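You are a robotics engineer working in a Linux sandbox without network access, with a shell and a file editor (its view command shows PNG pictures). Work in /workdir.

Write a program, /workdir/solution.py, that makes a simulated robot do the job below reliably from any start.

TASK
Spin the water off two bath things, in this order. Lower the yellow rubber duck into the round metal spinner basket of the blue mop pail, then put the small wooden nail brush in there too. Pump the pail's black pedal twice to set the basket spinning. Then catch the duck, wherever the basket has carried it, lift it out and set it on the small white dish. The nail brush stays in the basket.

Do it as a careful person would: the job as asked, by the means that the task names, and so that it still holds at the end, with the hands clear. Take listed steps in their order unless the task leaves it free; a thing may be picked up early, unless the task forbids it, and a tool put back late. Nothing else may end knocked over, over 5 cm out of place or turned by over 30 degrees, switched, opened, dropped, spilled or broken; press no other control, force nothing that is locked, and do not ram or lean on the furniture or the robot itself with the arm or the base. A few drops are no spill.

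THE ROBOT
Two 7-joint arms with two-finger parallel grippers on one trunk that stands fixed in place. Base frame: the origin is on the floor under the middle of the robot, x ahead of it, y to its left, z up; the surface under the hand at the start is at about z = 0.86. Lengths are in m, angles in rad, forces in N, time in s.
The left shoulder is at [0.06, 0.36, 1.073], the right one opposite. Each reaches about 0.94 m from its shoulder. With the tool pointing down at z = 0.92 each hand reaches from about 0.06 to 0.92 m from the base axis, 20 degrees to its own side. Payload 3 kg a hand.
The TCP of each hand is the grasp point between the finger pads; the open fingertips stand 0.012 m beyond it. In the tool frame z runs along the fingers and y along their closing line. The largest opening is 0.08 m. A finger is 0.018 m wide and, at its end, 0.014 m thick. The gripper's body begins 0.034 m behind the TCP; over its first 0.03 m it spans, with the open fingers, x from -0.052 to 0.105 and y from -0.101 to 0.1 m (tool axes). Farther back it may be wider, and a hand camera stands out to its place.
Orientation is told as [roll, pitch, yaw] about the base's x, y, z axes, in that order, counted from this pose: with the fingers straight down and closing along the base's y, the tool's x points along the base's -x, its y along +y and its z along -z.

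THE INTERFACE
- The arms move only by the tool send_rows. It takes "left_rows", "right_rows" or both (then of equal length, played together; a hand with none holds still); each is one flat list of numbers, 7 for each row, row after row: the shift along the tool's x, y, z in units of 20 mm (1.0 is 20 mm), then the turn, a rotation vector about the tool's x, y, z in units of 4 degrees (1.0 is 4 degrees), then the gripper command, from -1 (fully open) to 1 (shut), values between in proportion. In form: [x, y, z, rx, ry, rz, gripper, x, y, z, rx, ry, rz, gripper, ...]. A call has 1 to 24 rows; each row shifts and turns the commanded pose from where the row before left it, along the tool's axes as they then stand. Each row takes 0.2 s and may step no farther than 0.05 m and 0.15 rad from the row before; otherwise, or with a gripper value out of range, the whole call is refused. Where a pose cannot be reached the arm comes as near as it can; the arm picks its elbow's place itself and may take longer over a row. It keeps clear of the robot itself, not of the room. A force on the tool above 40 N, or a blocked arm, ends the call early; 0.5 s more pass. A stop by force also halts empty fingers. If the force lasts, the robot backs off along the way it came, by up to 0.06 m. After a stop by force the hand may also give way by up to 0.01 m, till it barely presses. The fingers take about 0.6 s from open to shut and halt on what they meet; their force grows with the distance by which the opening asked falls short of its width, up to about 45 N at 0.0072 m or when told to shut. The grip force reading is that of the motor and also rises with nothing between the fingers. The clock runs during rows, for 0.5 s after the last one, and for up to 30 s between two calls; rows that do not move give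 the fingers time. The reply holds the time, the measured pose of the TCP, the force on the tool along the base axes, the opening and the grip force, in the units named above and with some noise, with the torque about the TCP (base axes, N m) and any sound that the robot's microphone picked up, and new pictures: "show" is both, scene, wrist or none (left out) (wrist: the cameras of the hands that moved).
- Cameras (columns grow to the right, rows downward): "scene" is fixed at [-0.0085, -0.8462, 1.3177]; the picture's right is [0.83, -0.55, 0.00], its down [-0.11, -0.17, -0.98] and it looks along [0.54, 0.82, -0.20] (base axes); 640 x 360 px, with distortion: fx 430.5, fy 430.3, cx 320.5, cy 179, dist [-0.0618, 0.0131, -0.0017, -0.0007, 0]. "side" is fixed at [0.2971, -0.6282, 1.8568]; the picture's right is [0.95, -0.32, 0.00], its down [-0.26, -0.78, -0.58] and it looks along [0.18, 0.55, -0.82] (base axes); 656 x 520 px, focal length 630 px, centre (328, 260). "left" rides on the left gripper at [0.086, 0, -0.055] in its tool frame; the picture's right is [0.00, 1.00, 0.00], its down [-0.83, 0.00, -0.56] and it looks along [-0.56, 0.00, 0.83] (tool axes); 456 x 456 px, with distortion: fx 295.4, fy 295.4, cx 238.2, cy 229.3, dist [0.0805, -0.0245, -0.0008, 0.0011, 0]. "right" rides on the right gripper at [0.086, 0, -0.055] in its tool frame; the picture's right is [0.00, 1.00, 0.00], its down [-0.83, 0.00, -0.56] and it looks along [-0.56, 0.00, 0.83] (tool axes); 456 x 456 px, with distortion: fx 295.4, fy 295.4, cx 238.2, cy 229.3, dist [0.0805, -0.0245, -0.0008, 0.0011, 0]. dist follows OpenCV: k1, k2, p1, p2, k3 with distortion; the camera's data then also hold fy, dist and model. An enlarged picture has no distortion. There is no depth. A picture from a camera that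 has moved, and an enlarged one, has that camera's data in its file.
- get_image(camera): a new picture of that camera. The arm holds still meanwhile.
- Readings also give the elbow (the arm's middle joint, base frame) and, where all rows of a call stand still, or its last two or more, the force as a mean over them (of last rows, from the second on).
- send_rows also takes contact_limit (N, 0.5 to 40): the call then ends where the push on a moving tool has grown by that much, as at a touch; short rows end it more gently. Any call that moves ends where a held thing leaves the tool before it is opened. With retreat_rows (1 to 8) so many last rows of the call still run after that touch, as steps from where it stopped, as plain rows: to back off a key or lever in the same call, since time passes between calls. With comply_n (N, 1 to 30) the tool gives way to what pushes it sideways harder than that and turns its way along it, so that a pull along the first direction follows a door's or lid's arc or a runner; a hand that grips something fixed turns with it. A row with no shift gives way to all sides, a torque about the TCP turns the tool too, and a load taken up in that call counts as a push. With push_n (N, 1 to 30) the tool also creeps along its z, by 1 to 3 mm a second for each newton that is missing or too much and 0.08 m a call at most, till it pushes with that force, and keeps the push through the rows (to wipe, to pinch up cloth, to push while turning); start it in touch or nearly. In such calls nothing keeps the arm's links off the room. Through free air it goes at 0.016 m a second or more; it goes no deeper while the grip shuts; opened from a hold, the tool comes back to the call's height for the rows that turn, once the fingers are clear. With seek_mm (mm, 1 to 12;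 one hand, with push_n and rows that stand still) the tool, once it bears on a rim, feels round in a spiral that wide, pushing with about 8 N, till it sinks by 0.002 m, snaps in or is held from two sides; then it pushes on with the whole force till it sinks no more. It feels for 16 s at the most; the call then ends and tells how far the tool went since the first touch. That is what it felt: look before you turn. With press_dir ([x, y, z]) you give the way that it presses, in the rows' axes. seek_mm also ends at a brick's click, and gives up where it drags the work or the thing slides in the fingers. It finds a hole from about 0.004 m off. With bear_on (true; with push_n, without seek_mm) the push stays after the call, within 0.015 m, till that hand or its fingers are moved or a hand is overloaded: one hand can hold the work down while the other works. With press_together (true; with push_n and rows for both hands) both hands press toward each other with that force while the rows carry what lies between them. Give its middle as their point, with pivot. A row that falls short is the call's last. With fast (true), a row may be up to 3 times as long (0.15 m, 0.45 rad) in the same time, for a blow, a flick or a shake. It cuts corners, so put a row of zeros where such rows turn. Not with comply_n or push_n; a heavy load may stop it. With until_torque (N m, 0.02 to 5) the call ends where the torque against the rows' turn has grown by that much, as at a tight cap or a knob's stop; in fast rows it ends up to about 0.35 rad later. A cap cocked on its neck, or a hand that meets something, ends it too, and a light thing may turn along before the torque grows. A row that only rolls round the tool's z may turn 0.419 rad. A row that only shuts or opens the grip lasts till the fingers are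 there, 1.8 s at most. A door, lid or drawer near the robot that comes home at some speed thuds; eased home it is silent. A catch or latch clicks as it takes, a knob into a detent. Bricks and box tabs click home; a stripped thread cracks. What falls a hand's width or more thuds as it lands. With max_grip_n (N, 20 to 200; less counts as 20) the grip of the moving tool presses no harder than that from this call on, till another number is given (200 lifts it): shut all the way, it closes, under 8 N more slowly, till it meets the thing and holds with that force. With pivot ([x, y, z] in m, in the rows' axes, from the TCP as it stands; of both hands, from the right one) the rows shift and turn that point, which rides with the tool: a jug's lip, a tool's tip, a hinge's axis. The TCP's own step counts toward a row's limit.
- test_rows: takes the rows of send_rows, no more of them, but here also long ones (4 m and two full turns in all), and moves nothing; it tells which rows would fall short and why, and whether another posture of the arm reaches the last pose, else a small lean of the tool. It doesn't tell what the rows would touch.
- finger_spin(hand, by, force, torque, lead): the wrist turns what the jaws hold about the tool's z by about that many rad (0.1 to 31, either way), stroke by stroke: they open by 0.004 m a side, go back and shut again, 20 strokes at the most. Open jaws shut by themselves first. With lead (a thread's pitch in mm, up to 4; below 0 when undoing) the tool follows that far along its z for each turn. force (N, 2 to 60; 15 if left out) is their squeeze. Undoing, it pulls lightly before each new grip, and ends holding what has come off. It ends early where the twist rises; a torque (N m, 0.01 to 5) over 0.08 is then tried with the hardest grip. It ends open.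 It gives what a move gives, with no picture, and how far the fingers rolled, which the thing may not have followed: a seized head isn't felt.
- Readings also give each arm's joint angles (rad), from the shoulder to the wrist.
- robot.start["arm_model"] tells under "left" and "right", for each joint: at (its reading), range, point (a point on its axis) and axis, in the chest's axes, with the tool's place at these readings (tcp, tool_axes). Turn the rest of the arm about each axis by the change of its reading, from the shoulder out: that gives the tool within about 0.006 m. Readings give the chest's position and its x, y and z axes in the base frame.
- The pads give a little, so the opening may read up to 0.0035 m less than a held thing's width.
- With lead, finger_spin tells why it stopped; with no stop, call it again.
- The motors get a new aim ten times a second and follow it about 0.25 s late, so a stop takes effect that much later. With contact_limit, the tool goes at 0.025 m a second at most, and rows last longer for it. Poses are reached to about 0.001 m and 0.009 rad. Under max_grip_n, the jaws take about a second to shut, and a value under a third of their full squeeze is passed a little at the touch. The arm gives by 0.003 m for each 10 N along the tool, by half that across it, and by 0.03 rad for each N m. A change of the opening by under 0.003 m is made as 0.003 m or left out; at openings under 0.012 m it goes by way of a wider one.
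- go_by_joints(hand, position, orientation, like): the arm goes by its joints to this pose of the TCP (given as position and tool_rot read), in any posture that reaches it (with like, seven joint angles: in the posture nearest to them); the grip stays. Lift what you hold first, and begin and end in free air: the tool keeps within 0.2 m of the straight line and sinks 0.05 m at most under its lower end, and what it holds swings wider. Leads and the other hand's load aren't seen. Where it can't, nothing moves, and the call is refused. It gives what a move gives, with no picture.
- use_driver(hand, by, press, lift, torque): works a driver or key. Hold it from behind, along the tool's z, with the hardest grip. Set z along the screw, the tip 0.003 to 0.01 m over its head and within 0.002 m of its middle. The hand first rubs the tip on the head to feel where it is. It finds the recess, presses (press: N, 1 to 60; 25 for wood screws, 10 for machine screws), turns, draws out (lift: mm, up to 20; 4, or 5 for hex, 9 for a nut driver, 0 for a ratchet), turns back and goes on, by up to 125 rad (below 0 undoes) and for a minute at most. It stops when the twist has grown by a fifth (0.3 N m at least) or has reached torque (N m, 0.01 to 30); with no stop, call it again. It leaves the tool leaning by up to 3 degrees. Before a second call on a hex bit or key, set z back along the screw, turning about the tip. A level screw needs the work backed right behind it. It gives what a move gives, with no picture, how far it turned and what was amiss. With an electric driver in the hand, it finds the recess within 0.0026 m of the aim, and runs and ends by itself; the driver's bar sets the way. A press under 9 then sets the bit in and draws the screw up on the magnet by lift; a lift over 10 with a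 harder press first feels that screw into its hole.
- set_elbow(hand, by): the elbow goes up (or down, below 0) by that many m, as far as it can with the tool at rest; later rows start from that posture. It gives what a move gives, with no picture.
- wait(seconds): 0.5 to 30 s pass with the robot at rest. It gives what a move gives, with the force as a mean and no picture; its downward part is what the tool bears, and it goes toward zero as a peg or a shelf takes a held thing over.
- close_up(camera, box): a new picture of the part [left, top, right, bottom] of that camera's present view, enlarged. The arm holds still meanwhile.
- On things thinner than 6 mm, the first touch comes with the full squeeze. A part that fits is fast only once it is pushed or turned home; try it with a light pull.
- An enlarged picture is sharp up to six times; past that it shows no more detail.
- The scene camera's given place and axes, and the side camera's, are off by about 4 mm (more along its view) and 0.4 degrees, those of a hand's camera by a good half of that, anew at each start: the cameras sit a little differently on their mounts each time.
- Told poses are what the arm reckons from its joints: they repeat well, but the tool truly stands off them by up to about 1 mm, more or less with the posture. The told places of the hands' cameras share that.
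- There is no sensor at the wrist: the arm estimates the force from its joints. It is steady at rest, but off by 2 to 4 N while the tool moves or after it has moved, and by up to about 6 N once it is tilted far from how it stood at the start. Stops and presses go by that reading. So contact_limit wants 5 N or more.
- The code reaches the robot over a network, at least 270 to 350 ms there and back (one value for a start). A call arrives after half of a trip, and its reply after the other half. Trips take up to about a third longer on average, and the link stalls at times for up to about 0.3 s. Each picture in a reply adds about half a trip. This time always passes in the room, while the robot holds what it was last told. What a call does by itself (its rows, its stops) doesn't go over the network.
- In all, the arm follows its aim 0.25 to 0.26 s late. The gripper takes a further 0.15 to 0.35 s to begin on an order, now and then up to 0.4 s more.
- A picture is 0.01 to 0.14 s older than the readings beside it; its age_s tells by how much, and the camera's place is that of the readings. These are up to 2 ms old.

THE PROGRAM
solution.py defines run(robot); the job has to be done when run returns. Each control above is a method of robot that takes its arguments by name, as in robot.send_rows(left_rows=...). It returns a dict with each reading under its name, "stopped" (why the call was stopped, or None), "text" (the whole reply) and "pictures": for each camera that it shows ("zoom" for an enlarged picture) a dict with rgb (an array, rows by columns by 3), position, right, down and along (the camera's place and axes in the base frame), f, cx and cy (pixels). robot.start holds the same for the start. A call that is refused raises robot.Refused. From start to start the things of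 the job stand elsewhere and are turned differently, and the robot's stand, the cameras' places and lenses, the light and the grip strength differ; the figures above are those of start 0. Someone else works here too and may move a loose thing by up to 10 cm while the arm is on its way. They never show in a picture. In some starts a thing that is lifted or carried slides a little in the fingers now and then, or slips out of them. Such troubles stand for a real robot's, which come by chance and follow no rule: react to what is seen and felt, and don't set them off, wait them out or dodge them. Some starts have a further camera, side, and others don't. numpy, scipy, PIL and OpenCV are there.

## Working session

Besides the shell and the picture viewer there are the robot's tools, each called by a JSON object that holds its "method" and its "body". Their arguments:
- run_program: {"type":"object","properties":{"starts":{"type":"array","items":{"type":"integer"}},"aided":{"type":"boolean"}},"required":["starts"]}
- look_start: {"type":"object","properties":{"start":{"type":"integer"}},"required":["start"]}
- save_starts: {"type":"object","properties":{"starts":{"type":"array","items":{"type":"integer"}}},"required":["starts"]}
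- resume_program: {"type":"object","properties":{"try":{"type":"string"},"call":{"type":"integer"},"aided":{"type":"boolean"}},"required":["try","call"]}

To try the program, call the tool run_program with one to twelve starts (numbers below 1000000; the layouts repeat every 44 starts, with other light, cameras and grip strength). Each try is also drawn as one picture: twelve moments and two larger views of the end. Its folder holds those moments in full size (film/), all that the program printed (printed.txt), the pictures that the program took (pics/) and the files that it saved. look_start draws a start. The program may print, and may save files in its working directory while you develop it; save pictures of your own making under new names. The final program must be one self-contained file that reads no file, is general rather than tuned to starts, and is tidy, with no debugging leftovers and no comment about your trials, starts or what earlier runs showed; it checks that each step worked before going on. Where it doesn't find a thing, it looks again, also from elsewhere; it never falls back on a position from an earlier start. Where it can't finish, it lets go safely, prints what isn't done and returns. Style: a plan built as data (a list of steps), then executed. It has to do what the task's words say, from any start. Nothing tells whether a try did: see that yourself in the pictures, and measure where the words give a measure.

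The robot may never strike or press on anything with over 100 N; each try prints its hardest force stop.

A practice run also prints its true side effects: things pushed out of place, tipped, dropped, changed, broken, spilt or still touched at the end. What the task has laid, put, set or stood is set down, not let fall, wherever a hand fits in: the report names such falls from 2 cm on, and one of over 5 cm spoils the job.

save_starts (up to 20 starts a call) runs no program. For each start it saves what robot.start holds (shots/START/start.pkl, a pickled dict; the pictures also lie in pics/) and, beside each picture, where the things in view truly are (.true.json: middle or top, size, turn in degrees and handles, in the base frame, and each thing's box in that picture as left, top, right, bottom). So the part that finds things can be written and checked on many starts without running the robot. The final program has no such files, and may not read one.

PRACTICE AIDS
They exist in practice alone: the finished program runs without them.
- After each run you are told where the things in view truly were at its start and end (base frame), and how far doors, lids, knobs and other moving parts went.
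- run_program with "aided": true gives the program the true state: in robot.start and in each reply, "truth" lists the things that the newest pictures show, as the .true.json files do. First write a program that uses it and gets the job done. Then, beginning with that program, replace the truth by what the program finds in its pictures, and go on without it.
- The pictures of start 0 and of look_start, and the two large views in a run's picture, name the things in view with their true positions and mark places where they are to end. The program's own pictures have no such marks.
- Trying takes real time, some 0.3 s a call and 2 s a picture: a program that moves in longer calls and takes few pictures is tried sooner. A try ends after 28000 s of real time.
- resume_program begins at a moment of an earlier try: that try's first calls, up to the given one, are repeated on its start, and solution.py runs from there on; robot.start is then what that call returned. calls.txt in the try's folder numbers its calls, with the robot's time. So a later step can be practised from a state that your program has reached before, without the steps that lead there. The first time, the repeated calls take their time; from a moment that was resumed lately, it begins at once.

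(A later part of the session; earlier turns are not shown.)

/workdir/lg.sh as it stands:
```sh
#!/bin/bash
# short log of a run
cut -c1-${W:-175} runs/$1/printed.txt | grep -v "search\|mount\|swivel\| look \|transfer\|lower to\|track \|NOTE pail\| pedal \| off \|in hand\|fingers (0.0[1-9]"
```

```bash
cd /workdir && cat src/e_arm.py
```

```text
# -------------------------------------------------------------------------------- arms

FINGER = np.vstack([[0, 0.007, 0.004, 0.009], [0, 0.009, -0.009, 0.011], [0, 0.013, -0.023, 0.013],
                    *(balls([x, 0.019, -0.01], [x, 0.026, -0.029], 0.005, 3) for x in (-0.01, 0.01))])
PALM = np.vstack([balls([x, -0.093, -0.042], [x, 0.093, -0.042], 0.008, 11) for x in (-0.01, 0.01)])
HAND = np.vstack([PALM,
                  *(balls([x, -0.088, -0.06], [x, 0.088, -0.06], 0.013, 7) for x in (-0.016, 0.016)),
                  balls([0, -0.072, -0.09], [0, 0.072, -0.09], 0.028, 5),
                  balls([0.05, 0, -0.075], [0.09, 0, -0.065], 0.022, 3),
                  balls([-0.037, -0.012, -0.062], [-0.037, 0.012, -0.062], 0.018, 2),
                  balls([0, 0, -0.135], [0, 0, -0.25], 0.05, 3)])
# Balls along the forearm: distance back from the wrist, offset toward the other arm, radius.
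FOREARM = np.array([[0, 0, 0.068], [0, 0.07, 0.078], [0.07, 0.085, 0.073], [0.14, 0.07, 0.08],
                    [0.2, 0.02, 0.095], [0.28, 0, 0.1], [0.36, 0, 0.105]])


class Arm:
    """One arm: what it can reach, the room it takes, and its moves."""

    UPPER, FORE, ELBOW_OFFSET = 0.3266, 0.3928, np.radians(12.1)
    MAX_SPAN, MIN_RADIUS, MAX_TWIST = 0.705, 0.26, 2.62

    def __init__(self, robot, side):
        self.robot, self.side = robot, side
        self.sign = 1 if side == "left" else -1
        start = robot.start
        self.shoulder = start["chest position"] + np.dot(start["arm_model"][side]["point"][1], start["chest axes"])
        self.camera = Camera()
        self.read(start)
        self.opening = WIDE_OPEN

    def wrist(self, poses):
        """Where the wrist joint is, and the direction from it to the tool's axis."""
        along = axis(poses, 2)
        hub = origin(poses) - 0.207 * along
        outward = unit(hub - self.shoulder - along * dot(hub - self.shoulder, along)[..., None])
        return hub - 0.088 * outward, outward

    def span(self, poses):
        return length(self.wrist(poses)[0] - self.shoulder)

    def twist(self, poses):
        """How far the last joint stands from the middle of its range."""
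        outward, facing = self.wrist(poses)[1], -axis(poses, 0)
        angle = np.arctan2(dot(facing, np.cross(outward, axis(poses, 2))), dot(facing, outward))
        return wrap(angle + self.sign * np.pi / 4)

    def strain(self, poses):
        """A cost for awkward poses; infinite for those out of reach."""
        span, twist = self.span(poses), abs(self.twist(poses))
        outward = unit((origin(poses) - self.shoulder) * FLAT)
        lean = axis(poses, 2) * FLAT
        other_lean = lean - outward * np.maximum(dot(lean, outward), 0)[..., None]
        cost = 0.6 * ramp(span, 0.67, self.MAX_SPAN) + 2 * ramp(span, 0.36, 0.25) + 0.05 * twist
        cost += length(lean) + 2 * dot(other_lean, other_lean)
        swing = self.sign * bearing(outward)
        return cost + only((span > 0.25) & (span < self.MAX_SPAN) & (twist < self.MAX_TWIST) & (length(other_lean) < 0.6)
                           & (apart(origin(poses), self.shoulder) > self.MIN_RADIUS) & (swing > -1.2) & (swing < 1.7))

    def eased(self, poses):
        """The poses, with the fingers swung outward where the arm would else be too short."""
        hinge = np.cross(unit((origin(poses) - self.shoulder) * FLAT), UP)
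        for _ in range(3):
            lean = np.clip((self.span(poses) - self.MAX_SPAN) / 0.2, 0, 0.4)
            poses = moved_to(turn(hinge, lean) @ poses, origin(poses))
        return poses

    def bulk(self, poses, openings):
        """Centres and radii of balls that cover the fingers, the hand and the forearm."""
        fingers = [placed(poses, FINGER[:, :3] * [1, side, 1]) + (side * axis(poses, 1) * openings[..., None] / 2)[..., None, :]
                   for side in (-1, 1)]
        wrist = self.wrist(poses)[0][..., None, :]
        span, chord = length(wrist - self.shoulder)[..., None], unit(wrist - self.shoulder)
        bend = np.arccos(np.clip((span ** 2 + self.FORE ** 2 - self.UPPER ** 2) / (2 * span * self.FORE), -1, 1))
        across = unit(np.cross(chord, UP))
        back = np.cross(across, chord) * np.sin(bend + self.ELBOW_OFFSET) - chord * np.cos(bend + self.ELBOW_OFFSET)
        forearm = wrist + back * FOREARM[:, :1] + self.sign * across * FOREARM[:, 1:2]
        return (np.concatenate(fingers + [placed(poses, HAND[:, :3]), forearm], axis=-2),
                np.r_[FINGER[:, 3], FINGER[:, 3], HAND[:, 3], FOREARM[:, 2]])

    def read(self, reply):
        self.reply = reply
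        self.pose = shift(np.array(reply[self.side + "_position"]))
        self.pose[:3, :3] = Rotation.from_euler("xyz", reply[self.side + "_tool_rot"]).as_matrix() @ np.diag([-1, 1, -1])
        self.width = reply[self.side + "_grip_width"]

    @property
    def holding(self):
        return self.opening == 0 and self.width > 0.025 and self.reply[self.side + "_grip_force"] > 6

    def view(self, overview=False):
        """The hand camera's picture from the last reply."""
        picture = self.reply.get("pictures", {}).get(self.side) or self.robot.get_image(camera=self.side)["pictures"][self.side]
        return self.camera.view(picture, self.width, overview)

    def follow(self, poses, speed=0.18, rest=0, **options):
        """Plays rows through the poses, then rests for some rows; tells whether the tool got there."""
        grip, rows, waypoints = 1 - 2 * self.opening / WIDE_OPEN, [], []
        here = self.pose
        for there in poses:
            spin = Rotation.from_matrix(here[:3, :3].T @ there[:3, :3]).as_rotvec()
            step = origin(there) - origin(here)
            count = int(max(length(step) / (0.2 * speed), length(spin) / 0.14) + 0.999) or 1
            for _ in range(count):
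                rows.append([*(step @ here[:3, :3] / count / 0.02), *(spin / count / np.radians(4)), grip])
                here = shift(step / count) @ here @ turn(spin / count)
                waypoints.append(here)
        rows += [[0] * 6 + [grip]] * rest
        waypoints += [here] * rest
        for first in range(0, len(rows), 24):
            last = min(first + 24, len(rows))
            call = {key: value for key, value in options.items() if key != "show" or last == len(rows)}
            call[self.side + "_rows"] = [float(number) for row in rows[first:last] for number in row]
            self.read(self.robot.send_rows(**call))
            if self.reply["stopped"] or length(origin(self.pose) - origin(waypoints[last - 1])) > 0.025:
                return False
        return True

    def move(self, poses, **options):
        if not self.follow(poses, **options):
            raise Setback(self.reply["stopped"] or f"the {self.side} arm fell short")

    def set_fingers(self, opening, **options):
        self.opening = opening
        self.move([], rest=7 if opening == 0 else 5, **options)

    def route(self, goal):
        """Poses from here to the goal that keep the last joint within its range."""
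        def split(pose):
            hinge = np.cross(axis(pose, 2), UP)
            lean = unit(hinge) * np.arccos(np.clip(-pose[2, 2], -1, 1))
            heading = bearing(-axis(turn(-lean) @ pose, 0))
            twist = wrap(heading - bearing(origin(pose) - self.shoulder) + self.sign * np.pi / 4)
            return np.r_[origin(pose), lean, twist - self.sign * np.pi / 4]

        start, end = split(self.pose), split(goal)
        count = int(max(length((end - start)[:3]) / 0.03, length((end - start)[3:]) / 0.12)) + 1
        mix = np.linspace(start, end, count + 1)[1:]
        spokes = (mix[:, :3] - self.shoulder) * FLAT
        positions = mix[:, :3] + unit(spokes) * np.maximum(self.MIN_RADIUS - length(spokes), 0)[:, None]
        return self.eased(shift(positions) @ turn(mix[:, 3:6]) @ tool_pose(bearing(spokes) + mix[:, 6]))

    def travel(self, goal, **options):
        self.move(self.route(self.eased(goal)), rest=2, **options)

    def raise_elbow(self):
        """Gives the arm the posture that its room is reckoned for."""
        self.read(self.robot.set_elbow(hand=self.side, by=0.3))

    def park(self):
        outward = self.sign * np.pi / 4
        goal = moved_to(tool_pose(outward), (self.shoulder + 0.36 * axis(turn(UP, outward), 0)) * FLAT + UP * (TRAVEL_HEIGHT + 0.06))
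        if length(origin(goal) - origin(self.pose)) > 0.01:
            self.travel(goal)
```

```bash
cd /workdir && cat src/f_planner.py
```

```text
# ---------------------------------------------------------------------------- planning

HEADINGS = around(24)
PITCHES = np.arange(-4, 7) * 0.15
ROLLS = np.arange(-3, 4) * 0.15
BERTH = 0.049   # from the middle of the basket to the duck with its tail at the wall
LEANS = tool_pose(0.0, *np.meshgrid(PITCHES, ROLLS, indexing="ij"))


@dataclass
class Choice:
    """A pose for a hand, with its cost; thing is where the thing in that hand then is."""
    cost: float = np.inf
    arm: Arm = None
    tool: np.ndarray = None
    opening: float = WIDE_OPEN
    thing: np.ndarray = None

    @property
    def held(self):
        return np.linalg.inv(self.tool) @ self.thing


def batches(costs):
    """Indices of the finite costs, a few hundred at a time, the lowest first."""
    order = np.argsort(costs)[:np.isfinite(costs).sum()]
    return [order[first:first + 400] for first in range(0, len(order), 400)]


def cheapest(costs, extra, bound=np.inf):
    """Index and sum of the least cost plus extra cost under the bound; extra is asked as needed."""
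    best = None
    for batch in batches(costs):
        batch = batch[costs[batch] < bound]
        if not len(batch):
            break
        totals = costs[batch] + extra(batch, bound - costs[batch])
        if totals.min() < bound:
            best, bound = batch[totals.argmin()], totals.min()
    return best, bound


def duck_grips(pose):
    """Tool poses, openings, costs and the duck's poses once gripped: by head or, lying, body."""
    heading, pitch, roll, depth, aside, play = combinations(
        bearing(axis(pose, 0)) + HEADINGS, PITCHES, ROLLS, [0.004, 0.007], [-0.004, 0, 0.004],
        [0.028, 0.014])
    tools = tool_pose(heading, pitch, roll)
    head, body = placed(pose, np.array([DUCK_HEAD, [-0.014, 0, 0.021]]))
    closing, approach = axis(tools, 1) @ pose[:3, :3], axis(tools, 2) @ pose[:3, :3]
    beak = 0.006 * ramp(abs(closing[:, 0]), 0.4, 0.75)
    offsets = np.c_[aside, np.sign(closing[:, 0]) * beak / 2, -depth]
    by_head = (abs(closing[:, 2]) < 0.32 + 0.14 * closing[:, 1] ** 2) & (approach[:, 2] < -0.8)
    by_body = (abs(closing[:, 2]) > 0.95) & (abs(pitch) < 0.35) & (roll == 0) & (aside == 0)
    grips = np.where(by_head[:, None, None], moved_to(tools, head) @ shift(offsets),
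                     moved_to(tools, body + UP * (0.017 + depth[:, None])))
    costs = only(by_head | by_body) + by_body + 0.5 * closing[:, 0] ** 4 + 2 * abs(roll)
    costs += 150 * (depth - 0.004) + 250 * abs(aside) + 60 * (0.028 - play)
    return grips, 0.0435 + beak + play, costs, np.broadcast_to(pose, grips.shape)


def brush_grips(pose):
    """The same for the brush: across its top; jaws that come askew turn it most of the way."""
    yaw = bearing(axis(pose, 0))
    heading, pitch, roll, along = combinations(
        yaw + HEADINGS, PITCHES[abs(PITCHES) < 0.5], ROLLS[abs(ROLLS) < 0.35],
        [-0.032, -0.025, -0.013, 0, 0.013, 0.025, 0.032])
    skew = wrap(2 * (heading - yaw)) / 2
    points = origin(pose) + np.outer(along, axis(pose, 0)) + 0.016 * UP
    widths = (0.036 + 0.018 * abs(np.sin(skew))) / np.cos(np.minimum(abs(skew), 1))
    openings = np.minimum(widths + 0.022 + 0.02 * abs(roll), WIDE_OPEN)
    tools = moved_to(tool_pose(heading, pitch, roll), points)
    swing = turn(axis(tools, 0), roll) @ turn(UP, skew - np.clip(0.4 * skew, -0.27, 0.27))
    costs = only(abs(skew) < 0.8) + 1.5 * abs(skew) + 6 * abs(roll) + 0.5 * (abs(along) > 0.03)
    return tools, openings, costs, shift(points) @ swing @ shift(-points) @ pose


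GRIPS = {"duck": duck_grips, "brush": brush_grips}
FLOORS = {"pail": BASKET_FLOOR, "dish": DISH_FLOOR}


def hanging(shape, held, floor):
    """For each pitch of the hand: its pose as low as it can take a held thing, and a cost."""
    things = LEANS @ held
    rolls, heights = np.array(shape.rests).T
    tilts = np.arccos(np.clip(things[..., 2, 1:3] @ [np.sin(rolls), np.cos(rolls)], -1, 1))
    rest, tilt = tilts.argmin(axis=-1), tilts.min(axis=-1)
    levels = floor - (things[..., 2, :3] @ shape.hull.T).min(axis=-1) - things[..., 2, 3]
    if floor == BASKET_FLOOR:
        palm = (LEANS[..., 2, :3] @ PALM[:, :3].T - PALM[:, 3]).min(axis=-1)
        levels = np.maximum(levels, BASKET_RIM + 0.003 - palm)
    resting = floor + heights + shape.middle[2] * np.cos(rolls)
    fall = levels + shape.centre(things)[..., 2] - resting[rest]
    costs = only((tilt < shape.tilt) & (fall < 0.04)) + 40 * fall + 5 * ramp(fall, 0.016, 0.04)
    if shape is DUCK:
        costs += 3 * tilt + (rest > 0) * (20 if floor == DISH_FLOOR else 2)
    best = np.arange(len(PITCHES)), (costs + abs(ROLLS)).argmin(axis=1)
    return shift(np.outer(levels[best], UP)) @ LEANS[best], costs[best]


def pedal_tools(pedal, tools, angle):
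    """The tool poses that put the shut fingertips on the pedal's tread when it is down by the angle."""
    tread = pedal @ shift(PEDAL_PIVOT) @ turn(LEFT, angle - PEDAL_SLOPE) @ shift(np.array([0.088, 0, 0.007]))
    return moved_to(tools, origin(tread) - 0.012 * axis(tools, 2))


class Planner:
    """Chooses poses for the hands."""

    def __init__(self, scene, arms):
        self.scene, self.arms = scene, arms
        self.mishaps = []   # tool poses that were aimed for when the hand met something

    def above(self, poses, height):
        """The poses raised along their way of approach, which slants away from the pail's wall."""
        spokes = (origin(poses) - self.scene.spot("pail")) * FLAT
        slant = np.interp(length(spokes), [0.05, 0.11, 0.14, 0.3, 0.4], [-2.5, -1, 0.7, 0.3, 0])
        return shift((UP + spokes * slant[..., None]) * np.asarray(height)[..., None]) @ poses

    def overhead(self, pose):
        return self.above(pose, TRAVEL_HEIGHT - origin(pose)[2])

    def tightness(self, centres, radii, name):
        """A cost for balls that come close to anything but the named thing; infinite where they touch."""
        def cost(gaps, least, ample):
            gap = (gaps - radii).min(axis=1)
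            return only(gap > least) + (np.maximum(ample - gap, 0) / ample) ** 2

        spoke, height = apart(centres, self.scene.spot("pail")), centres[..., 2]
        share = ramp(height, COUNTER, PAIL_RIM - 0.0035)
        wall = np.hypot(spoke - np.interp(share, [0, 1], [PAIL_FOOT, PAIL_RADIUS]) + 0.0035,
                        np.maximum(height - PAIL_RIM + 0.0035, 0)) - 0.0035
        inside, over = BASKET_RADIUS - spoke, height - BASKET_RIM
        basket = np.where(spoke < PAIL_FOOT, np.hypot(np.maximum(inside, 0), np.maximum(over, 0)), 1.0)
        total = 3 * cost(wall, 0.002, 0.02) + cost(basket, 0.001, 0.008) + 3 * cost(self.scene.counter.room(centres), 0.004, 0.03)
        for other in self.scene.poses.keys() - {"pail", "dish", name}:
            body = SHAPES[other].body
            gaps = cdist(placed(self.scene.poses[other], body[:, :3]), centres.reshape(-1, 3)) - body[:, 3:]
            total += 2 * cost(gaps.min(axis=0).reshape(height.shape), -0.005, 0.015)
        return total

    def crowding(self, arm, tools, openings, name=None, held=None, limits=np.inf):
        """The tightness for the arm and its load on the way down to these poses, up to the limits."""
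        costs, openings = np.zeros(len(tools)), np.broadcast_to(openings, len(tools))
        for height in (0, 0.02, 0.05, 0.09, 0.15):
            some = costs < limits
            if not some.any():
                break
            poses = arm.eased(self.above(tools[some], height))
            centres, radii = arm.bulk(poses, openings[some])
            lowest = (centres[..., 2] - radii).min(axis=1) - COUNTER
            total = self.tightness(centres, radii, name) + only(lowest > 0.008) + ramp(lowest, 0.02, 0)
            if held is not None:
                body = SHAPES[name].body
                total += self.tightness(placed(poses @ held, body[:, :3]), body[:, 3], name)
            costs[some] = np.maximum(costs[some], total)
        for pose in self.mishaps:
            costs += 3 * ramp(length(origin(tools) - origin(pose)), 0.06, 0.02) * ramp(dot(axis(tools, 0), axis(pose, 0)), 0.6, 1)
        return costs

    def outlook(self, target, arms, earlier):
        """From where to look at the target: steeply, unhindered, and otherwise than the earlier poses."""
        heading, slant = combinations(HEADINGS, [0.12, 0.27, 0.42, 0.6, 0.8])
        tools = tool_pose(heading, CAMERA_SLANT - 0.2 - slant)
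        eyes = placed(tools, CAMERA_PLACE[None])[:, 0]
        back = np.tan(slant) * (TRAVEL_HEIGHT + eyes[:, 2] - target[2])
        tools = moved_to(tools, (target - eyes - back[:, None] * axis(turn(UP, heading), 0)) * FLAT + UP * TRAVEL_HEIGHT)
        eyes += origin(tools)
        depth = self.scene.counter.depth
        costs = 1.5 * abs(slant - 0.27) + only((depth(origin(tools) - 0.25 * axis(tools, 2)) < 0.29) & (depth(eyes) < 0.4))
        costs += 3 * self.scene.behind_pail(eyes[:, None], target + ring(0.06, 0.0, 12)).mean(axis=1)
        for pose in earlier:
            costs += ramp(abs(wrap(heading - bearing(-axis(pose, 0)))), 1.6, 0)
        choices = []
        for rank, arm in enumerate(arms):
            totals = costs + 0.2 * arm.strain(tools) + 0.12 * abs(arm.twist(tools) - arm.twist(arm.pose)) + 1.3 * rank
            choices.append(Choice(totals.min(), arm, tools[totals.argmin()]))
        return min(choices, key=lambda choice: choice.cost)

    def spots(self, name, onward):
        """Where a thing can be stood on the counter for the onward arm, and a cost for each place."""
        spots = self.scene.counter.free_spots()
        for other in self.scene.poses.keys() - {name}:
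            spots = spots[apart(spots, self.scene.spot(other)) > SHAPES[other].radius + 0.06]
        costs = (3 * ramp(apart(spots, onward.shoulder), 0.7, 0.9) + 2 * ramp(apart(spots, self.scene.spot("pail")), 0.29, 0.19)
                 + 2 * ramp(apart(spots, self.scene.spot("pedal")), 0.2, 0.12)
                 + ramp(self.scene.counter.depth(spots), 0.1, 0.05) + ramp(self.scene.counter.room(spots + 0.1 * UP), 0.15, 0.05))
        return spots[costs < 4], costs[costs < 4]

    def nearest_arm(self, place):
        return min(self.arms, key=lambda arm: apart(arm.shoulder, self.scene.spot(place)))

    @cached_property
    def hindrance(self):
        """For twelve places of the duck in the basket, what it adds to the cost for the brush."""
        holds = [np.linalg.inv(moved_to(tool_pose(0.0, pitch), along * AHEAD + 0.016 * UP))
                 for pitch, along in zip(*combinations([-0.3, 0.3], [-0.025, 0.025]))]
        middle = shift(self.scene.spot("pail") * FLAT + UP * BASKET_FLOOR)
        costs = np.full(12, 8.0)
        for index, duck in enumerate(middle @ turn(UP, around(12) + np.pi) @ shift(-BERTH * AHEAD)):
            with self.scene.supposing("duck", duck):
                for arm in self.arms:
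                    for held in holds:
                        setting = self.setting(arm, "brush", held, 0.054, "pail", bound=costs[index])
                        costs[index] = min(costs[index], setting.cost)
        return costs - costs.min()

    def setting(self, arm, name, held, opening, place, aside=False, bound=np.inf):
        """How the arm best sets what it holds in its place or, with aside, on the counter on the way there."""
        shape, goal = SHAPES[name], self.scene.spot(place)
        floor = COUNTER if aside else FLOORS[place]
        hands, pitch_costs = hanging(shape, held, floor)
        if aside:
            spots, spot_costs = self.spots(name, self.nearest_arm(place))
        elif place == "pail":
            along, across = combinations(np.arange(-4, 8) * 0.0085, np.arange(-2, 3) * 0.011)
            spots, spot_costs = np.c_[along, across, 0 * along], 0 * along
        else:
            spots, spot_costs = goal[None], np.zeros(1)
        heading, pitch, spot = combinations(HEADINGS, np.flatnonzero(pitch_costs < bound), np.arange(len(spots)))
        if not len(heading):
            return Choice()
        tools = turn(UP, heading) @ hands[pitch]
        if floor == BASKET_FLOOR:
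            tools = shift(goal * FLAT + placed(turn(UP, heading), spots[spot][:, None])[:, 0]) @ tools
        else:
            tools = shift((spots[spot] - shape.centre(tools @ held)) * FLAT) @ tools
        things = tools @ held
        centres = shape.centre(things)
        costs = pitch_costs[pitch] + spot_costs[spot] + arm.strain(tools)
        if floor == BASKET_FLOOR and shape is DUCK:
            # Tail to the wall: the spin then leaves its head near the middle, and the brush has room.
            askew = abs(wrap(bearing(goal - centres) - bearing(axis(things, 0))))
            costs += 200 * abs(apart(centres, goal) - BERTH) + askew + 6 * ramp(askew, 0.2, 0.9)
            costs += np.interp(bearing(centres - goal), around(12), self.hindrance, period=2 * np.pi)
        elif aside and shape is BRUSH:
            costs += 1 - abs(dot(axis(things, 0), unit((centres - self.nearest_arm(place).shoulder) * FLAT)))
        best, cost = cheapest(costs, lambda some, limits: self.crowding(arm, tools[some], opening, name, held, limits), bound)
        return Choice() if best is None else Choice(cost, arm, tools[best], opening, things[best])

    def grips(self, name):
        """Safe grips on a thing as it lies; awkward ones only if there are too few others."""
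        shape, pail = SHAPES[name], self.scene.spot("pail")
        tools, openings, costs, things = GRIPS[name](self.scene.poses[name])
        if not self.scene.in_pail(self.scene.spot(name)):
            swung = apart(placed(things, shape.body[:, :3]), pail) - shape.body[:, 3]
            costs = costs + 2 * ramp(swung.min(axis=1), PAIL_FOOT + 0.006, PAIL_FOOT - 0.01)
        for arm in self.arms:
            totals, good = costs + arm.strain(tools), 0
            for batch in batches(totals):
                crowding = self.crowding(arm, tools[batch], openings[batch], name)
                for index, total in zip(batch, totals[batch] + crowding):
                    if total < np.inf:
                        yield Choice(total, arm, tools[index], openings[index], things[index])
                good += np.sum(crowding < 1.5)
                if good > 300:
                    break

    def transfer(self, name, place, aside=False, bound=np.inf):
        """The grip and the setting that together cost least, and that cost."""
        floor = COUNTER if aside else FLOORS[place]
        ranked = [(grip.cost + hanging(SHAPES[name], grip.held, floor)[1].min(), grip) for grip in self.grips(name)]
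        best, tried, budget = (bound, None, None), set(), 60
        for least, grip in sorted(ranked, key=lambda entry: entry[0]):
            if least + 0.5 >= best[0] or budget <= 0:
                break
            hold = (grip.arm.side, *np.round(grip.held, 3).flat)
            if hold not in tried:
                tried.add(hold)
                setting = self.setting(grip.arm, name, grip.held, 0.054, place, aside, best[0] - grip.cost - 0.1)
                if setting.arm:
                    best = (grip.cost + setting.cost, grip, setting)
                budget -= 2 if best[1] else 0.2
        return best

    def next_move(self, name, place):
        """A grip for taking the thing to its place, and whether it first goes aside onto the counter."""
        direct, grip, _ = self.transfer(name, place)
        if direct > 3:
            first, side_grip, setting = self.transfer(name, place, aside=True, bound=direct - 2)
            if side_grip:
                with self.scene.supposing(name, setting.thing):
                    onward = self.transfer(name, place, bound=direct - first - 1)[1]
                if onward or not grip:
                    return side_grip, True
        if not grip:
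            raise Setback(f"no safe grip on the {name} was found")
        return grip, False

    def pedal_press(self):
        """The arm and the hand's turn for pressing the pedal, with the fingertips on its tread."""
        pedal = self.scene.poses["pedal"]
        heading, pitch = combinations(bearing(-axis(pedal, 0)) + np.linspace(-0.6, 0.6, 5), [-0.45, -0.3, -0.15])
        top, bottom = (pedal_tools(pedal, tool_pose(heading, pitch), angle) for angle in (0.0, PEDAL_TRAVEL))
        choices = []
        for arm in self.arms:
            costs = arm.strain(top) + arm.strain(bottom) + self.crowding(arm, top, 0.0, "pedal") + self.crowding(arm, bottom, 0.0, "pedal")
            costs += 4 * abs(pitch + 0.3) + dot(axis(top, 1), axis(pedal, 0)) ** 2
            choices.append(Choice(costs.min(), arm, top[costs.argmin()], 0.0))
        best = min(choices, key=lambda choice: choice.cost)
        if best.cost == np.inf:
            raise Setback("no safe way to the pedal was found")
        return best
```

```bash
cd /workdir && ./lg.sh 023_start3 | head -150
```

```text
  48.9 #11 NOTE dish (0.732 0.409 0.860) yaw -0 up 1.00 ERR 1.1 -1.3 score 0.91 edge 0 0.136
  57.8 #13 NOTE brush (0.635 0.256 0.877) yaw -134 up 1.00 ERR 0.5 -0.8 0.0 yaw -1 tilt 0 score 0.79 edge 0 0.146
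done: find the things
  70.5 #15 NOTE duck (0.730 0.173 0.860) yaw -92 up 1.00 ERR 0.1 -1.5 -0.5 yaw -2 tilt 0 score 0.56 edge 0 0.146
  70.5 #15 MOVE ('duck', 'pail') left c0.3 (0.730 0.157 0.917) head 88 lean 0.15 span 0.61 tw 2.6 op 0.071 aside False held [-0.024  0.     0.054] 3.4s
  81.8 #17   TEXT left hand out of reach, approached as far as the arm can: row 1
  98.6 #20  fingers (0.0,) 0.042 18.0
 103.9 #22  setting left c2.5 (0.697 -0.133 1.043) head 150 lean 0.30 span 0.68 tw -2.2 op 0.058 aside False thing [-0.036  0.021  0.122]
 107.1 #23   STOP stopped in row 12 (left hand): the held thing left the tool; the commanded pose is now the measured one
 107.1 #23   TEXT heard: thud
lower the duck into the basket: stopped in row 12 (left hand): the held thing left the tool; the commanded pose is now the measured one; trying again
 166.2 #38 NOTE duck (1.006 0.160 0.894) yaw -164 up 0.00 ERR -7.3 -3.8 -7.0 yaw -119 tilt 36 score 0.26 edge 0 0.149
lower the duck into the basket: no safe grip on the duck was found; trying again
 211.1 #48 NOTE duck (1.005 0.161 0.894) yaw -165 up 0.00 ERR -8.0 -3.6 -7.0 yaw -120 tilt 36 score 0.27 edge 0 0.150
lower the duck into the basket: no safe grip on the duck was found; trying again
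 256.3 #58 NOTE duck (1.005 0.160 0.894) yaw -164 up 0.00 ERR -7.9 -3.9 -7.0 yaw -119 tilt 36 score 0.28 edge 0 0.150
lower the duck into the basket: no safe grip on the duck was found; trying again
 302.7 #68 NOTE duck (1.005 0.161 0.894) yaw -164 up 0.00 ERR -7.9 -3.6 -7.0 yaw -119 tilt 36 score 0.28 edge 0 0.150
lower the duck into the basket: no safe grip on the duck was found; trying again
 349.5 #78 NOTE duck (1.006 0.160 0.894) yaw -165 up 0.00 ERR -7.5 -3.8 -7.0 yaw -120 tilt 36 score 0.28 edge 0 0.150
lower the duck into the basket: no safe grip on the duck was found; trying again
 397.2 #88 NOTE duck (1.006 0.160 0.894) yaw -165 up 0.00 ERR -7.7 -4.1 -7.0 yaw -120 tilt 36 score 0.27 edge 0 0.150
lower the duck into the basket: no safe grip on the duck was found; trying again
 445.1 #98 NOTE duck (1.005 0.161 0.894) yaw -164 up 0.00 ERR -7.5 -3.6 -7.0 yaw -119 tilt 36 score 0.28 edge 0 0.150
lower the duck into the basket: no safe grip on the duck was found; trying again
 493.3 #108 NOTE duck (1.006 0.160 0.894) yaw -164 up 0.00 ERR -6.9 -4.1 -7.0 yaw -119 tilt 36 score 0.28 edge 0 0.150
lower the duck into the basket: no safe grip on the duck was found; trying again
 542.7 #118 NOTE duck (1.006 0.160 0.894) yaw -165 up 0.00 ERR -7.5 -3.7 -7.0 yaw -120 tilt 36 score 0.28 edge 0 0.150
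lower the duck into the basket: no safe grip on the duck was found; trying again
 594.7 #128 NOTE duck (1.006 0.160 0.894) yaw -165 up 0.00 ERR -7.5 -3.9 -7.0 yaw -120 tilt 36 score 0.28 edge 0 0.149
lower the duck into the basket: no safe grip on the duck was found; trying again
 647.1 #138 NOTE duck (1.006 0.160 0.894) yaw -164 up 0.00 ERR -6.5 -3.8 -7.0 yaw -119 tilt 36 score 0.28 edge 0 0.149
lower the duck into the basket: no safe grip on the duck was found; trying again
stopped: too many attempts went wrong
not done: lower the duck into the basket
not done: put the brush into the basket
not done: set the duck on the dish
not done: leave the brush in the basket
 657.3 #140 END cpu 119 spin 1.3
```

```bash
cd /workdir && sed -n '/#63/,/#66/p;/#80/,/#83/p;/#90/,/#95/p' runs/023_start23/printed.txt | cut -c1-230; echo; sed -n '/#19/,/#25/p' runs/023_start3/printed.txt | cut -c1-230; cat dbg.py
```

```text
 270.4 #63  lower to 0.000 left 0.0005
 270.4 #63  track 0.56 brush (0.713 0.177 0.877) yaw 159 up 1.00 ERR 0.9 -1.8 -0.0 yaw -0 tilt 0
 274.3 #64  fingers (0.0,) 0.0353 21.5
 276.6 #65   STOP stopped in row 7 (left hand): the held thing left the tool; the commanded pose is now the measured one
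put the brush into the basket: stopped in row 7 (left hand): the held thing left the tool; the commanded pose is now the measured one; trying again
 279.6 #66  fingers (0.07,) 0.0698 0.0
 349.4 #80  lower to 0.000 left 0.0003
 349.4 #80  track 0.42 brush (0.710 0.182 0.877) yaw -19 up 1.00 ERR 0.1 0.8 -0.0 yaw 1 tilt 0
 353.4 #81  fingers (0.0,) 0.0356 22.3
 355.7 #82   STOP stopped in row 7 (right hand): the held thing left the tool; the commanded pose is now the measured one
put the brush into the basket: stopped in row 7 (right hand): the held thing left the tool; the commanded pose is now the measured one; trying again
 358.6 #83  fingers (0.07,) 0.0702 0.0
 389.6 #90  lower to 0.000 left -0.0002
 389.6 #90  track 0.32 brush (0.713 0.191 0.877) yaw -3 up 1.00 ERR 0.8 -0.4 -0.0 yaw -1 tilt 0
 393.2 #91  fingers (0.0,) 0.0356 21.9
 395.5 #92  in hand 0.37 brush (0.712 0.193 0.900) yaw -2 up 1.00 ERR 1.1 -0.4 -1.1 yaw 0 tilt 0 held [-0.016   0.      0.0269]
 397.7 #93   STOP stopped in row 5 (right hand): the held thing left the tool; the commanded pose is now the measured one
 397.7 #93   TEXT heard: thud
 397.7 #93   off right [   5.3  -14.9 -157.7] 0.253 span 0.705 tw -1.68 [0.955, 0.925, -0.309, 0.899, -0.098, 1.028, 0.887] [1.2, 0.3, -1.6]
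put the brush into the basket: stopped in row 5 (right hand): the held thing left the tool; the commanded pose is now the measured one; trying again
 400.2 #94   TEXT heard: thud
 400.2 #94  fingers (0.07,) 0.0702 0.1
 402.6 #95  look [0.71 0.2  0.88] left c1.5 (0.701 0.229 1.190) head -75 lean 0.12 span 0.66 tw -0.3 op 0.080

  94.9 #19  lower to 0.000 left -0.0005
  94.9 #19  track 0.41 duck (0.730 0.173 0.860) yaw -90 up 1.00 ERR 0.1 -1.0 -0.5 yaw -0 tilt 0
  98.6 #20  fingers (0.0,) 0.042 18.0
 100.9 #21  in hand 0.52 duck (0.731 0.176 0.882) yaw -90 up 1.00 ERR 0.5 1.1 -3.1 yaw 0 tilt 0 held [-0.0257  0.0002  0.0565]
 103.9 #22  setting left c2.5 (0.697 -0.133 1.043) head 150 lean 0.30 span 0.68 tw -2.2 op 0.058 aside False thing [-0.036  0.021  0.122]
 107.1 #23   STOP stopped in row 12 (left hand): the held thing left the tool; the commanded pose is now the measured one
 107.1 #23   TEXT heard: thud
 107.1 #23   off left [1.580e+01 2.292e+02 1.000e-01] 2.554 span 0.704 tw -2.22 [0.072, 0.464, 0.398, 1.203, -0.059, 1.346, 0.478] [-0.2, 0.2, -0.1]
lower the duck into the basket: stopped in row 12 (left hand): the held thing left the tool; the commanded pose is now the measured one; trying again
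 109.7 #24  fingers (0.07,) 0.0702 0.0
 109.7 #24  look [0.75 0.09 0.88] left c0.5 (0.695 0.034 1.190) head 45 lean 0.03 span 0.70 tw 2.0 op 0.080
 112.5 #25   mount [-0.   3.2 -0.4] [-5.1  2.3 -3.9] 19 5018 0.1s


# ======== debug tail
import time as _time, functools as _ft
_T={'t':0.0,'truth':{},'calls':0}
_NAMES={'duck':('rubber duck','yaw'),'brush':('nail brush','yaw'),'dish':('tablet dish','yaw'),'pail':('mop spinner basket','top'),'pedal':('mop pail pedal','pivot'),'spin':('mop spinner basket','now')}
def _p(*a): print('%6.1f #%d'%(_T['t'],_T['calls']),*a)
def _take(rep):
    if 't' in rep:_T['t']=rep['t']
    tr=rep.get('truth')
    if tr:
        tr=tr['things'] if isinstance(tr,dict) else tr
        for k,(n,f) in _NAMES.items():
            for x in tr:
                if x['name']==n and f in x:_T['truth'][k]=x
def _err(shape,pose):
    if pose is None:return 'none'
    name=[k for k,v in SHAPES.items() if v is shape][0]
    o=origin(pose);yaw=np.degrees(bearing(axis(pose,0)))
    s='%s (%.3f %.3f %.3f) yaw %.0f up %.2f'%(name,*o,yaw,pose[2,2])
    x=_T['truth'].get(name)
    if x:
        if name=='pedal':s+=' ERR yaw %.1f'%np.degrees(wrap(np.radians(yaw)-bearing(np.array(x['axis']))+np.pi/2))
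        else:
            c=np.array(x['top' if name=='pail' else 'centre'])
            me=placed(pose,np.array([[0,0,0.0375 if name=='duck' else 0]]))[0]
            s+=' ERR %.1f %.1f'%tuple((me-c)[:2]*1e3)
            if name in GRIPS:
                m=360 if name=='duck' else 180
                s+=' %.1f yaw %.0f tilt %s'%((me-c)[2]*1e3,(yaw-x['yaw']+m/2)%m-m/2,x['tilt'])
    return s
def _wrap(cls,name,after):
    f=getattr(cls,name)
    @_ft.wraps(f)
    def g(self,*a,**k):
        t0=_time.process_time();r=f(self,*a,**k);after(self,a,k,r,_time.process_time()-t0);return r
    setattr(cls,name,g)
def _desc(c):
    if c is None or c.arm is None:return 'None'
    a=c.arm
    return '%s c%.1f (%.3f %.3f %.3f) head %.0f lean %.2f span %.2f tw %.1f op %.3f'%(a.side,c.cost,*origin(c.tool),np.degrees(bearing(-axis(c.tool,0))),np.arccos(min(1,-c.tool[2,2])),a.span(c.tool),a.twist(c.tool),c.opening)
_wrap(Scene,'search',lambda s,a,k,r,dt:_p(' search %.2f'%r.score,_err(SHAPES[a[0]],r.pose),'%d views %.1fs'%(len(a[1]),dt)))
_wrap(Scene,'track',lambda s,a,k,r,dt:_p(' track %.2f'%r.score,_err(SHAPES[a[0]],r.pose)))
_wrap(Scene,'track_in_hand',lambda s,a,k,r,dt:_p(' in hand %.2f'%r.score,_err(SHAPES[a[0]],r.pose),'held',origin(np.linalg.inv(a[1])@r.pose).round(4)))
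_wrap(Scene,'search_pedal',lambda s,a,k,r,dt:_p(' pedal %.2f'%r.score,_err(PEDAL,r.pose)))
_wrap(Scene,'note',lambda s,a,k,r,dt:_p('NOTE',_err(SHAPES[a[0]],a[1]),'score %.2f'%s.contrast(SHAPES[a[0]],a[1],[v for _,v in _T['job'].fresh[-2:]])[0],'edge %.0f %.3f'%(np.degrees(bearing(s.counter.inward)),s.counter.depth(s.spot('pail')))))
_wrap(Planner,'outlook',lambda s,a,k,r,dt:_p(' look',a[0].round(2),_desc(r)))
_wrap(Planner,'next_move',lambda s,a,k,r,dt:_p('MOVE',a,_desc(r[0]),'aside',r[1],'held',origin(r[0].held).round(3),'%.1fs'%dt))
_wrap(Planner,'pedal_press',lambda s,a,k,r,dt:_p('PRESS',_desc(r)))
_wrap(Job,'choose_setting',lambda s,a,k,r,dt:_p(' setting',_desc(r),'aside',s.aside,'thing',(origin(r.thing)-s.scene.spot(a[0])).round(3)))
_wrap(Job,'lower',lambda s,a,k,r,dt:_p(' lower to %.3f left %.4f'%(a[1],origin(s.arm.pose)[2]-origin(a[0])[2]-a[1])))
_wrap(Planner,'transfer',lambda s,a,k,r,dt:_p('  transfer',a,k.get('aside',''),'%.1f'%r[0],_desc(r[1]),'>',_desc(r[2])))
_wrap(Camera,'calibrate',lambda s,a,k,r,dt:_p('  mount',(origin(s.mount)*1e3).round(1),(Rotation.from_matrix(s.mount[:3,:3]).as_rotvec()*1e3).round(1),len(s.matches),sum(len(m[1]) for m in s.matches),'%.1fs'%dt) if s.matches else 0)
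_wrap(Arm,'set_fingers',lambda s,a,k,r,dt:_p(' fingers',a,s.width,s.reply[s.side+'_grip_force']))
class _Robot:
    def __init__(s,r):s._r=r;s.start=r.start;s.Refused=r.Refused;_take(r.start)
    def __getattr__(s,n):
        f=getattr(s._r,n)
        def g(**k):
            _T['calls']+=1;r=f(**k);_take(r)
            if r.get('stopped'):_p('  STOP',r['stopped'][:110])
            for l in r['text'].split('\n'):
                if l and not l.startswith(('taken','stops so','t:','left_','right_','chest','left joints allow','right joints allow','stopped')):_p('  TEXT',l[:200])
            return r
        return g
_follow=Arm.follow
def _f(self,poses,**k):
    r=_follow(self,poses,**k)
    if len(poses):
        e=np.linalg.inv(poses[-1])@self.pose;a=Rotation.from_matrix(e[:3,:3]).magnitude()
        if length(origin(e))>0.003 or a>0.02:_p('  off',self.side,((origin(self.pose)-origin(poses[-1]))*1e3).round(1),'%.3f'%a,'span %.3f tw %.2f'%(self.span(poses[-1]),self.twist(poses[-1])),self.reply[self.side+'_joint angles'],self.reply[self.side+'_contact_force'])
        w=self.wrist(self.pose)[0];sp=length(w-self.shoulder);ch=unit(w-self.shoulder);el=np.array(self.reply[self.side+'_elbow'])-self.shoulder
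        ac=unit(np.cross(ch,UP));sw=np.degrees(np.arctan2(el@ac,el@np.cross(ac,ch)))
        if abs(sw)>35 or (origin(self.pose)[2]<1.12 and abs(sw)>18):_p('  swivel %.0f'%sw,self.side,self.reply[self.side+'_joint angles'],self.reply[self.side+'_contact_force'])
    return r
Arm.follow=_f
_init=Job.__init__
def _i(self,robot):_T['job']=self;_init(self,robot)
Job.__init__=_i
_run=run
def run(robot):
    _run(_Robot(robot))
    _p('END cpu %.0f'%_time.process_time(),'spin',_T['truth'].get('spin',{}).get('now'))
```

```bash
cd /workdir && ls runs/023_start23 runs/023_start23/film; sed -n '60,100p' runs/023_start23/calls.txt | cut -c1-220; grep -l "left the tool" runs/*/printed.txt
```

```text
runs/023_start23:
calls.txt
film
film.png
pics
printed.txt
solution.py

runs/023_start23/film:
00_0s.png
01_30s.png
02_51s.png
03_85s.png
04_118s.png
05_160s.png
06_192s.png
07_241s.png
08_287s.png
09_364s.png
10_433s.png
11_519s.png
60 255.1 s send_rows
61 256.2 s set_elbow
62 266.4 s send_rows
63 270.4 s send_rows
64 274.3 s send_rows
65 276.6 s send_rows
66 279.6 s send_rows
67 282.6 s send_rows
68 286.9 s send_rows
69 293.3 s send_rows
70 297.8 s send_rows
71 308.0 s send_rows
72 313.7 s send_rows
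73 314.7 s send_rows
74 320.2 s send_rows
75 325.8 s send_rows
76 332.0 s send_rows
77 333.9 s send_rows
78 335.0 s set_elbow
79 345.2 s send_rows
80 349.4 s send_rows
81 353.4 s send_rows
82 355.7 s send_rows
83 358.6 s send_rows
84 361.6 s send_rows
85 363.9 s send_rows
86 367.4 s send_rows
87 374.2 s send_rows
88 375.3 s set_elbow
89 385.5 s send_rows
90 389.6 s send_rows
91 393.2 s send_rows
92 395.5 s send_rows
93 397.7 s send_rows
94 400.2 s send_rows
95 402.6 s send_rows
96 409.0 s send_rows
97 411.6 s send_rows
98 416.7 s send_rows
99 421.0 s send_rows
100 423.4 s send_rows
runs/006_start0/printed.txt
runs/007_start0/printed.txt
runs/008_start37/printed.txt
runs/014_start38/printed.txt
runs/015_start28/printed.txt
runs/020_start23/printed.txt
runs/020_start3/printed.txt
runs/023_start23/printed.txt
runs/023_start3/printed.txt
```

```bash
cd /workdir && ls runs/023_start23/pics | tr '\n' ' ' | cut -c1-1500; for r in 006_start0 007_start0 008_start37 014_start38 015_start28 020_start23 020_start3; do echo "== $r"; grep -B4 "left the tool" runs/$r/printed.txt | cut -c1-170 | head -24; done
```

```text
000_left.json 000_left.png 000_right.json 000_right.png 000_scene.json 000_scene.png 000_side.json 000_side.png 003_left.json 003_left.png 004_left.json 004_left.png 006_left.json 006_left.png 012_right.json 012_right.png 013_right.json 013_right.png 018_left.json 018_left.png 020_left.json 020_left.png 021_left.json 021_left.png 023_left.json 023_left.png 025_left.json 025_left.png 031_left.json 031_left.png 034_left.json 034_left.png 036_left.json 036_left.png 040_left.json 040_left.png 042_left.json 042_left.png 045_left.json 045_left.png 047_left.json 047_left.png 051_left.json 051_left.png 058_left.json 058_left.png 059_left.json 059_left.png 063_left.json 063_left.png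 065_left.json 065_left.png 067_left.json 067_left.png 070_left.json 070_left.png 074_left.json 074_left.png 080_left.json 080_left.png 081_left.json 081_left.png 082_left.json 082_left.png 084_left.json 084_left.png 088_left.json 088_left.png 089_left.json 089_left.png 092_left.json 092_left.png 095_left.json 095_left.png 098_left.json 098_left.png 103_right.json 103_right.png 104_right.json 104_right.png 109_right.json 109_right.png 111_right.json 111_right.png 113_right.json 113_right.png 116_right.json 116_right.png 118_right.json 118_right.png 121_right.json 121_right.png 123_right.json 123_right.png 125_right.json 125_right.png 132_left.json 132_left.png 133_left.json 133_left.png 134_left.json 134_left.png 135_left.json 135_left.png 139_right.json 139_right.png 140_right.json 140_right.png 145_left.j
== 006_start0
t5.6 right to [0.457  0.0198 1.2134] err [-1.2  1.3 -0.4] rot 0.2 F [1.6, 0.7, -1.0] w 0.0799 0.0 
t8.6 right to [0.457  0.0198 0.9184] err [ 1.4  0.8 -0.6] rot 0.28 F [0.8, -0.4, 0.6] w 0.0799 0.1 
t13.9 right grip 1 w 0.0422 17.3 F [0.7, -0.4, 0.8] 
   duck [0.445, 0.009, 0.898] 41.0 0 [0.86, 0.935];   brush [0.465, 0.137, 0.877] -25.0 0 [0.86, 0.894];   basket  1.3  ;   pedal  -0.0  ;
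  NOTE stopped in row 4 (right hand): the held thing left the tool; the commanded pose is now the measured one
t15.8 right to [0.457  0.0198 1.2134] err [  -0.     0.9 -162.8] rot 0.16 F [1.4, 2.7, -1.0] w 0.034 0.2 stopped in row 4 (right hand): the held thing left the tool; the 
== 007_start0
t7.3 right to [0.457  0.0198 1.2134] err [-0.1  1.2  0.6] rot 0.25 F [0.7, 0.1, 0.1] w 0.0799 0.1 
t10.2 right to [0.457  0.0198 0.9164] err [-1.1  0.2 -1.7] rot 0.2 F [1.6, -0.4, 1.0] w 0.0799 0.0 
t14.7 right grip 1 w 0.0418 25.9 F [1.8, -0.4, 1.1] 
   duck [0.445, 0.009, 0.898] 42.0 0 [0.86, 0.936];   brush [0.465, 0.137, 0.877] -25.0 0 [0.86, 0.894];   basket  1.3  ;   pedal  -0.0  ;
  NOTE stopped in row 3 (right hand): the held thing left the tool; the commanded pose is now the measured one
t16.6 right to [0.457  0.0198 0.9434] err [0.8 0.2 0.4] rot 0.0 F [3.7, -0.9, 0.0] w 0.0359 0.0 stopped in row 3 (right hand): the held thing left the tool; the commanded
== 008_start37
w 0.0418 tool yaw-duck yaw -0 [0.447, 0.199, 0.898] -> [0.448, 0.199, 0.934] 0 -> [0.447, 0.199, 0.935] 0 0.0418 None
w 0.0422 tool yaw-duck yaw -0 [0.448, 0.199, 0.898] -> [0.448, 0.2, 0.934] 0 -> [0.448, 0.2, 0.934] 0 0.0422 None
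w 0.0422 tool yaw-duck yaw -0 [0.448, 0.199, 0.898] -> [0.478, 0.19, 0.898] 1 -> [0.478, 0.19, 0.898] 1 0.0371 stopped in row 4 (left hand): the held thing left the tool;
w 0.0422 tool yaw-duck yaw 0 [0.477, 0.191, 0.898] -> [0.508, 0.203, 0.898] 0 -> [0.508, 0.203, 0.898] 0 0.0371 stopped in row 4 (left hand): the held thing left the tool
== 014_start38
{'name': 'rubber duck', 'centre': [0.47, 0.425, 0.902], 'size': [0.086, 0.068, 0.075], 'yaw': 90.0, 'tilt': 0, 'foot_top_z': [0.864, 0.939]}
t125.4 left to [0.47   0.4412 0.9974] err [-0.3  0.3  0.1] rot 0.17 F [-2.7, -0.6, 3.8] w 0.0801 0.0 
t129.4 left to [0.47   0.4412 0.9174] err [ 0.  -0.4  1.4] rot 0.49 F [-1.8, -0.5, 8.0] w 0.0801 0.2 
t132.8 left grip 1 w 0.0475 16.9 F [-1.4, 1.0, 11.4] 
  NOTE stopped in row 5 (left hand): the held thing left the tool; the commanded pose is now the measured one
t134.3 left to [0.47   0.4412 1.0174] err [ -0.1  -0.5 -15.2] rot 0.48 F [-1.3, 0.2, 3.8] w 0.0416 0.2 stopped in row 5 (left hand): the held thing left the tool; the com
== 015_start28
t9.4 left to [0.4457 0.2631 1.0374] err [-0.2  1.   0.5] rot 0.19 F [0.5, -0.6, 0.3] w 0.0801 0.0 
t10.9 left to [0.4457 0.2631 0.9674] err [ 0.   0.4 -0.1] rot 0.29 F [-0.3, -1.0, 0.3] w 0.0801 0.1 
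t13.8 left to [0.4457 0.2631 0.9174] err [ 0.5 -0.  -0.5] rot 0.11 F [2.5, -0.6, -0.3] w 0.0801 0.1 
t17.7 left grip 1 w 0.0473 19.1 F [2.5, -0.5, -0.4] 
  NOTE stopped in row 5 (left hand): the held thing left the tool; the commanded pose is now the measured one
t19.4 left to [0.4457 0.2631 1.0174] err [ -0.1  -0.3 -27.6] rot 0.46 F [0.3, 0.2, 0.5] w 0.0339 0.1 stopped in row 5 (left hand): the held thing left the tool; the comma
== 020_start23
 223.1 #47  lower to 0.000 left 0.0002
 223.1 #47  track 0.53 brush (0.713 0.177 0.877) yaw 159 up 1.00 ERR 1.0 -1.7 -0.0 yaw -0 tilt 0
 226.8 #48  fingers (0.0,) 0.0356 22.0
 229.1 #49  in hand 0.46 brush (0.720 0.178 0.898) yaw 161 up 1.00 ERR 8.0 -4.3 -3.9 yaw 2 tilt 0 held [-0.0258  0.0001  0.0287]
 230.8 #50   STOP stopped in row 3 (left hand): the held thing left the tool; the commanded pose is now the measured one
 230.8 #50   off left [   8.3  -20.  -208.2] 0.007 span 0.568 tw 0.65 [0.056, 0.281, 0.202, 2.046, -0.031, 0.52, -0.101] [1.1, 0.3, 0.7]
put the brush into the basket: stopped in row 3 (left hand): the held thing left the tool; the commanded pose is now the measured one; trying again
== 020_start3
  83.0 #16  track 0.49 duck (0.729 0.174 0.860) yaw -89 up 1.00 ERR -0.6 -0.2 -0.5 yaw 1 tilt 0
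  87.0 #17  lower to 0.000 left -0.0004
  87.0 #17  track 0.44 duck (0.729 0.173 0.860) yaw -89 up 1.00 ERR -0.7 -1.0 -0.5 yaw 1 tilt 0
  90.6 #18  fingers (0.0,) 0.0417 17.2
  93.0 #19   STOP stopped in row 7 (left hand): the held thing left the tool; the commanded pose is now the measured one
lower the duck into the basket: stopped in row 7 (left hand): the held thing left the tool; the commanded pose is now the measured one; trying again
--
 243.0 #54   swivel 44 right [0.26, 1.042, 0.822, 1.302, -1.004, 0.712, 0.487] [0.1, 0.9, 0.3]
 243.0 #54  in hand 0.47 brush (0.637 0.261 0.899) yaw -134 up 1.00 ERR 3.3 3.5 -2.3 yaw -1 tilt 0 held [-0.0196 -0.0001  0.0306]
 246.2 #55   swivel 45 right [0.358, 0.845, 0.953, 0.904, -0.768, 1.208, 0.258] [1.7, 0.7, -1.4]
 246.2 #55  setting right c2.8 (0.750 -0.174 1.043) head -30 lean 0.00 span 0.65 tw -1.6 op 0.051 aside False thing [ 0.033 -0.032  0.153]
 248.9 #56   STOP stopped in row 8 (right hand): the held thing left the tool; the commanded pose is now the measured one
 248.9 #56   TEXT heard: thud
 248.9 #56   off right [-65.8 205.9   0.6] 0.741 span 0.702 tw -1.59 [-0.072, 0.668, 1.018, 1.154, -0.559, 1.36, 0.639] [-1.0, 1.7, -0.2]
 248.9 #56   swivel 39 right [-0.072, 0.668, 1.018, 1.154, -0.559, 1.36, 0.639] [-1.0, 1.7, -0.2]
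put the brush into the basket: stopped in row 8 (right hand): the held thing left the tool; the commanded pose is now the measured one; trying again
```

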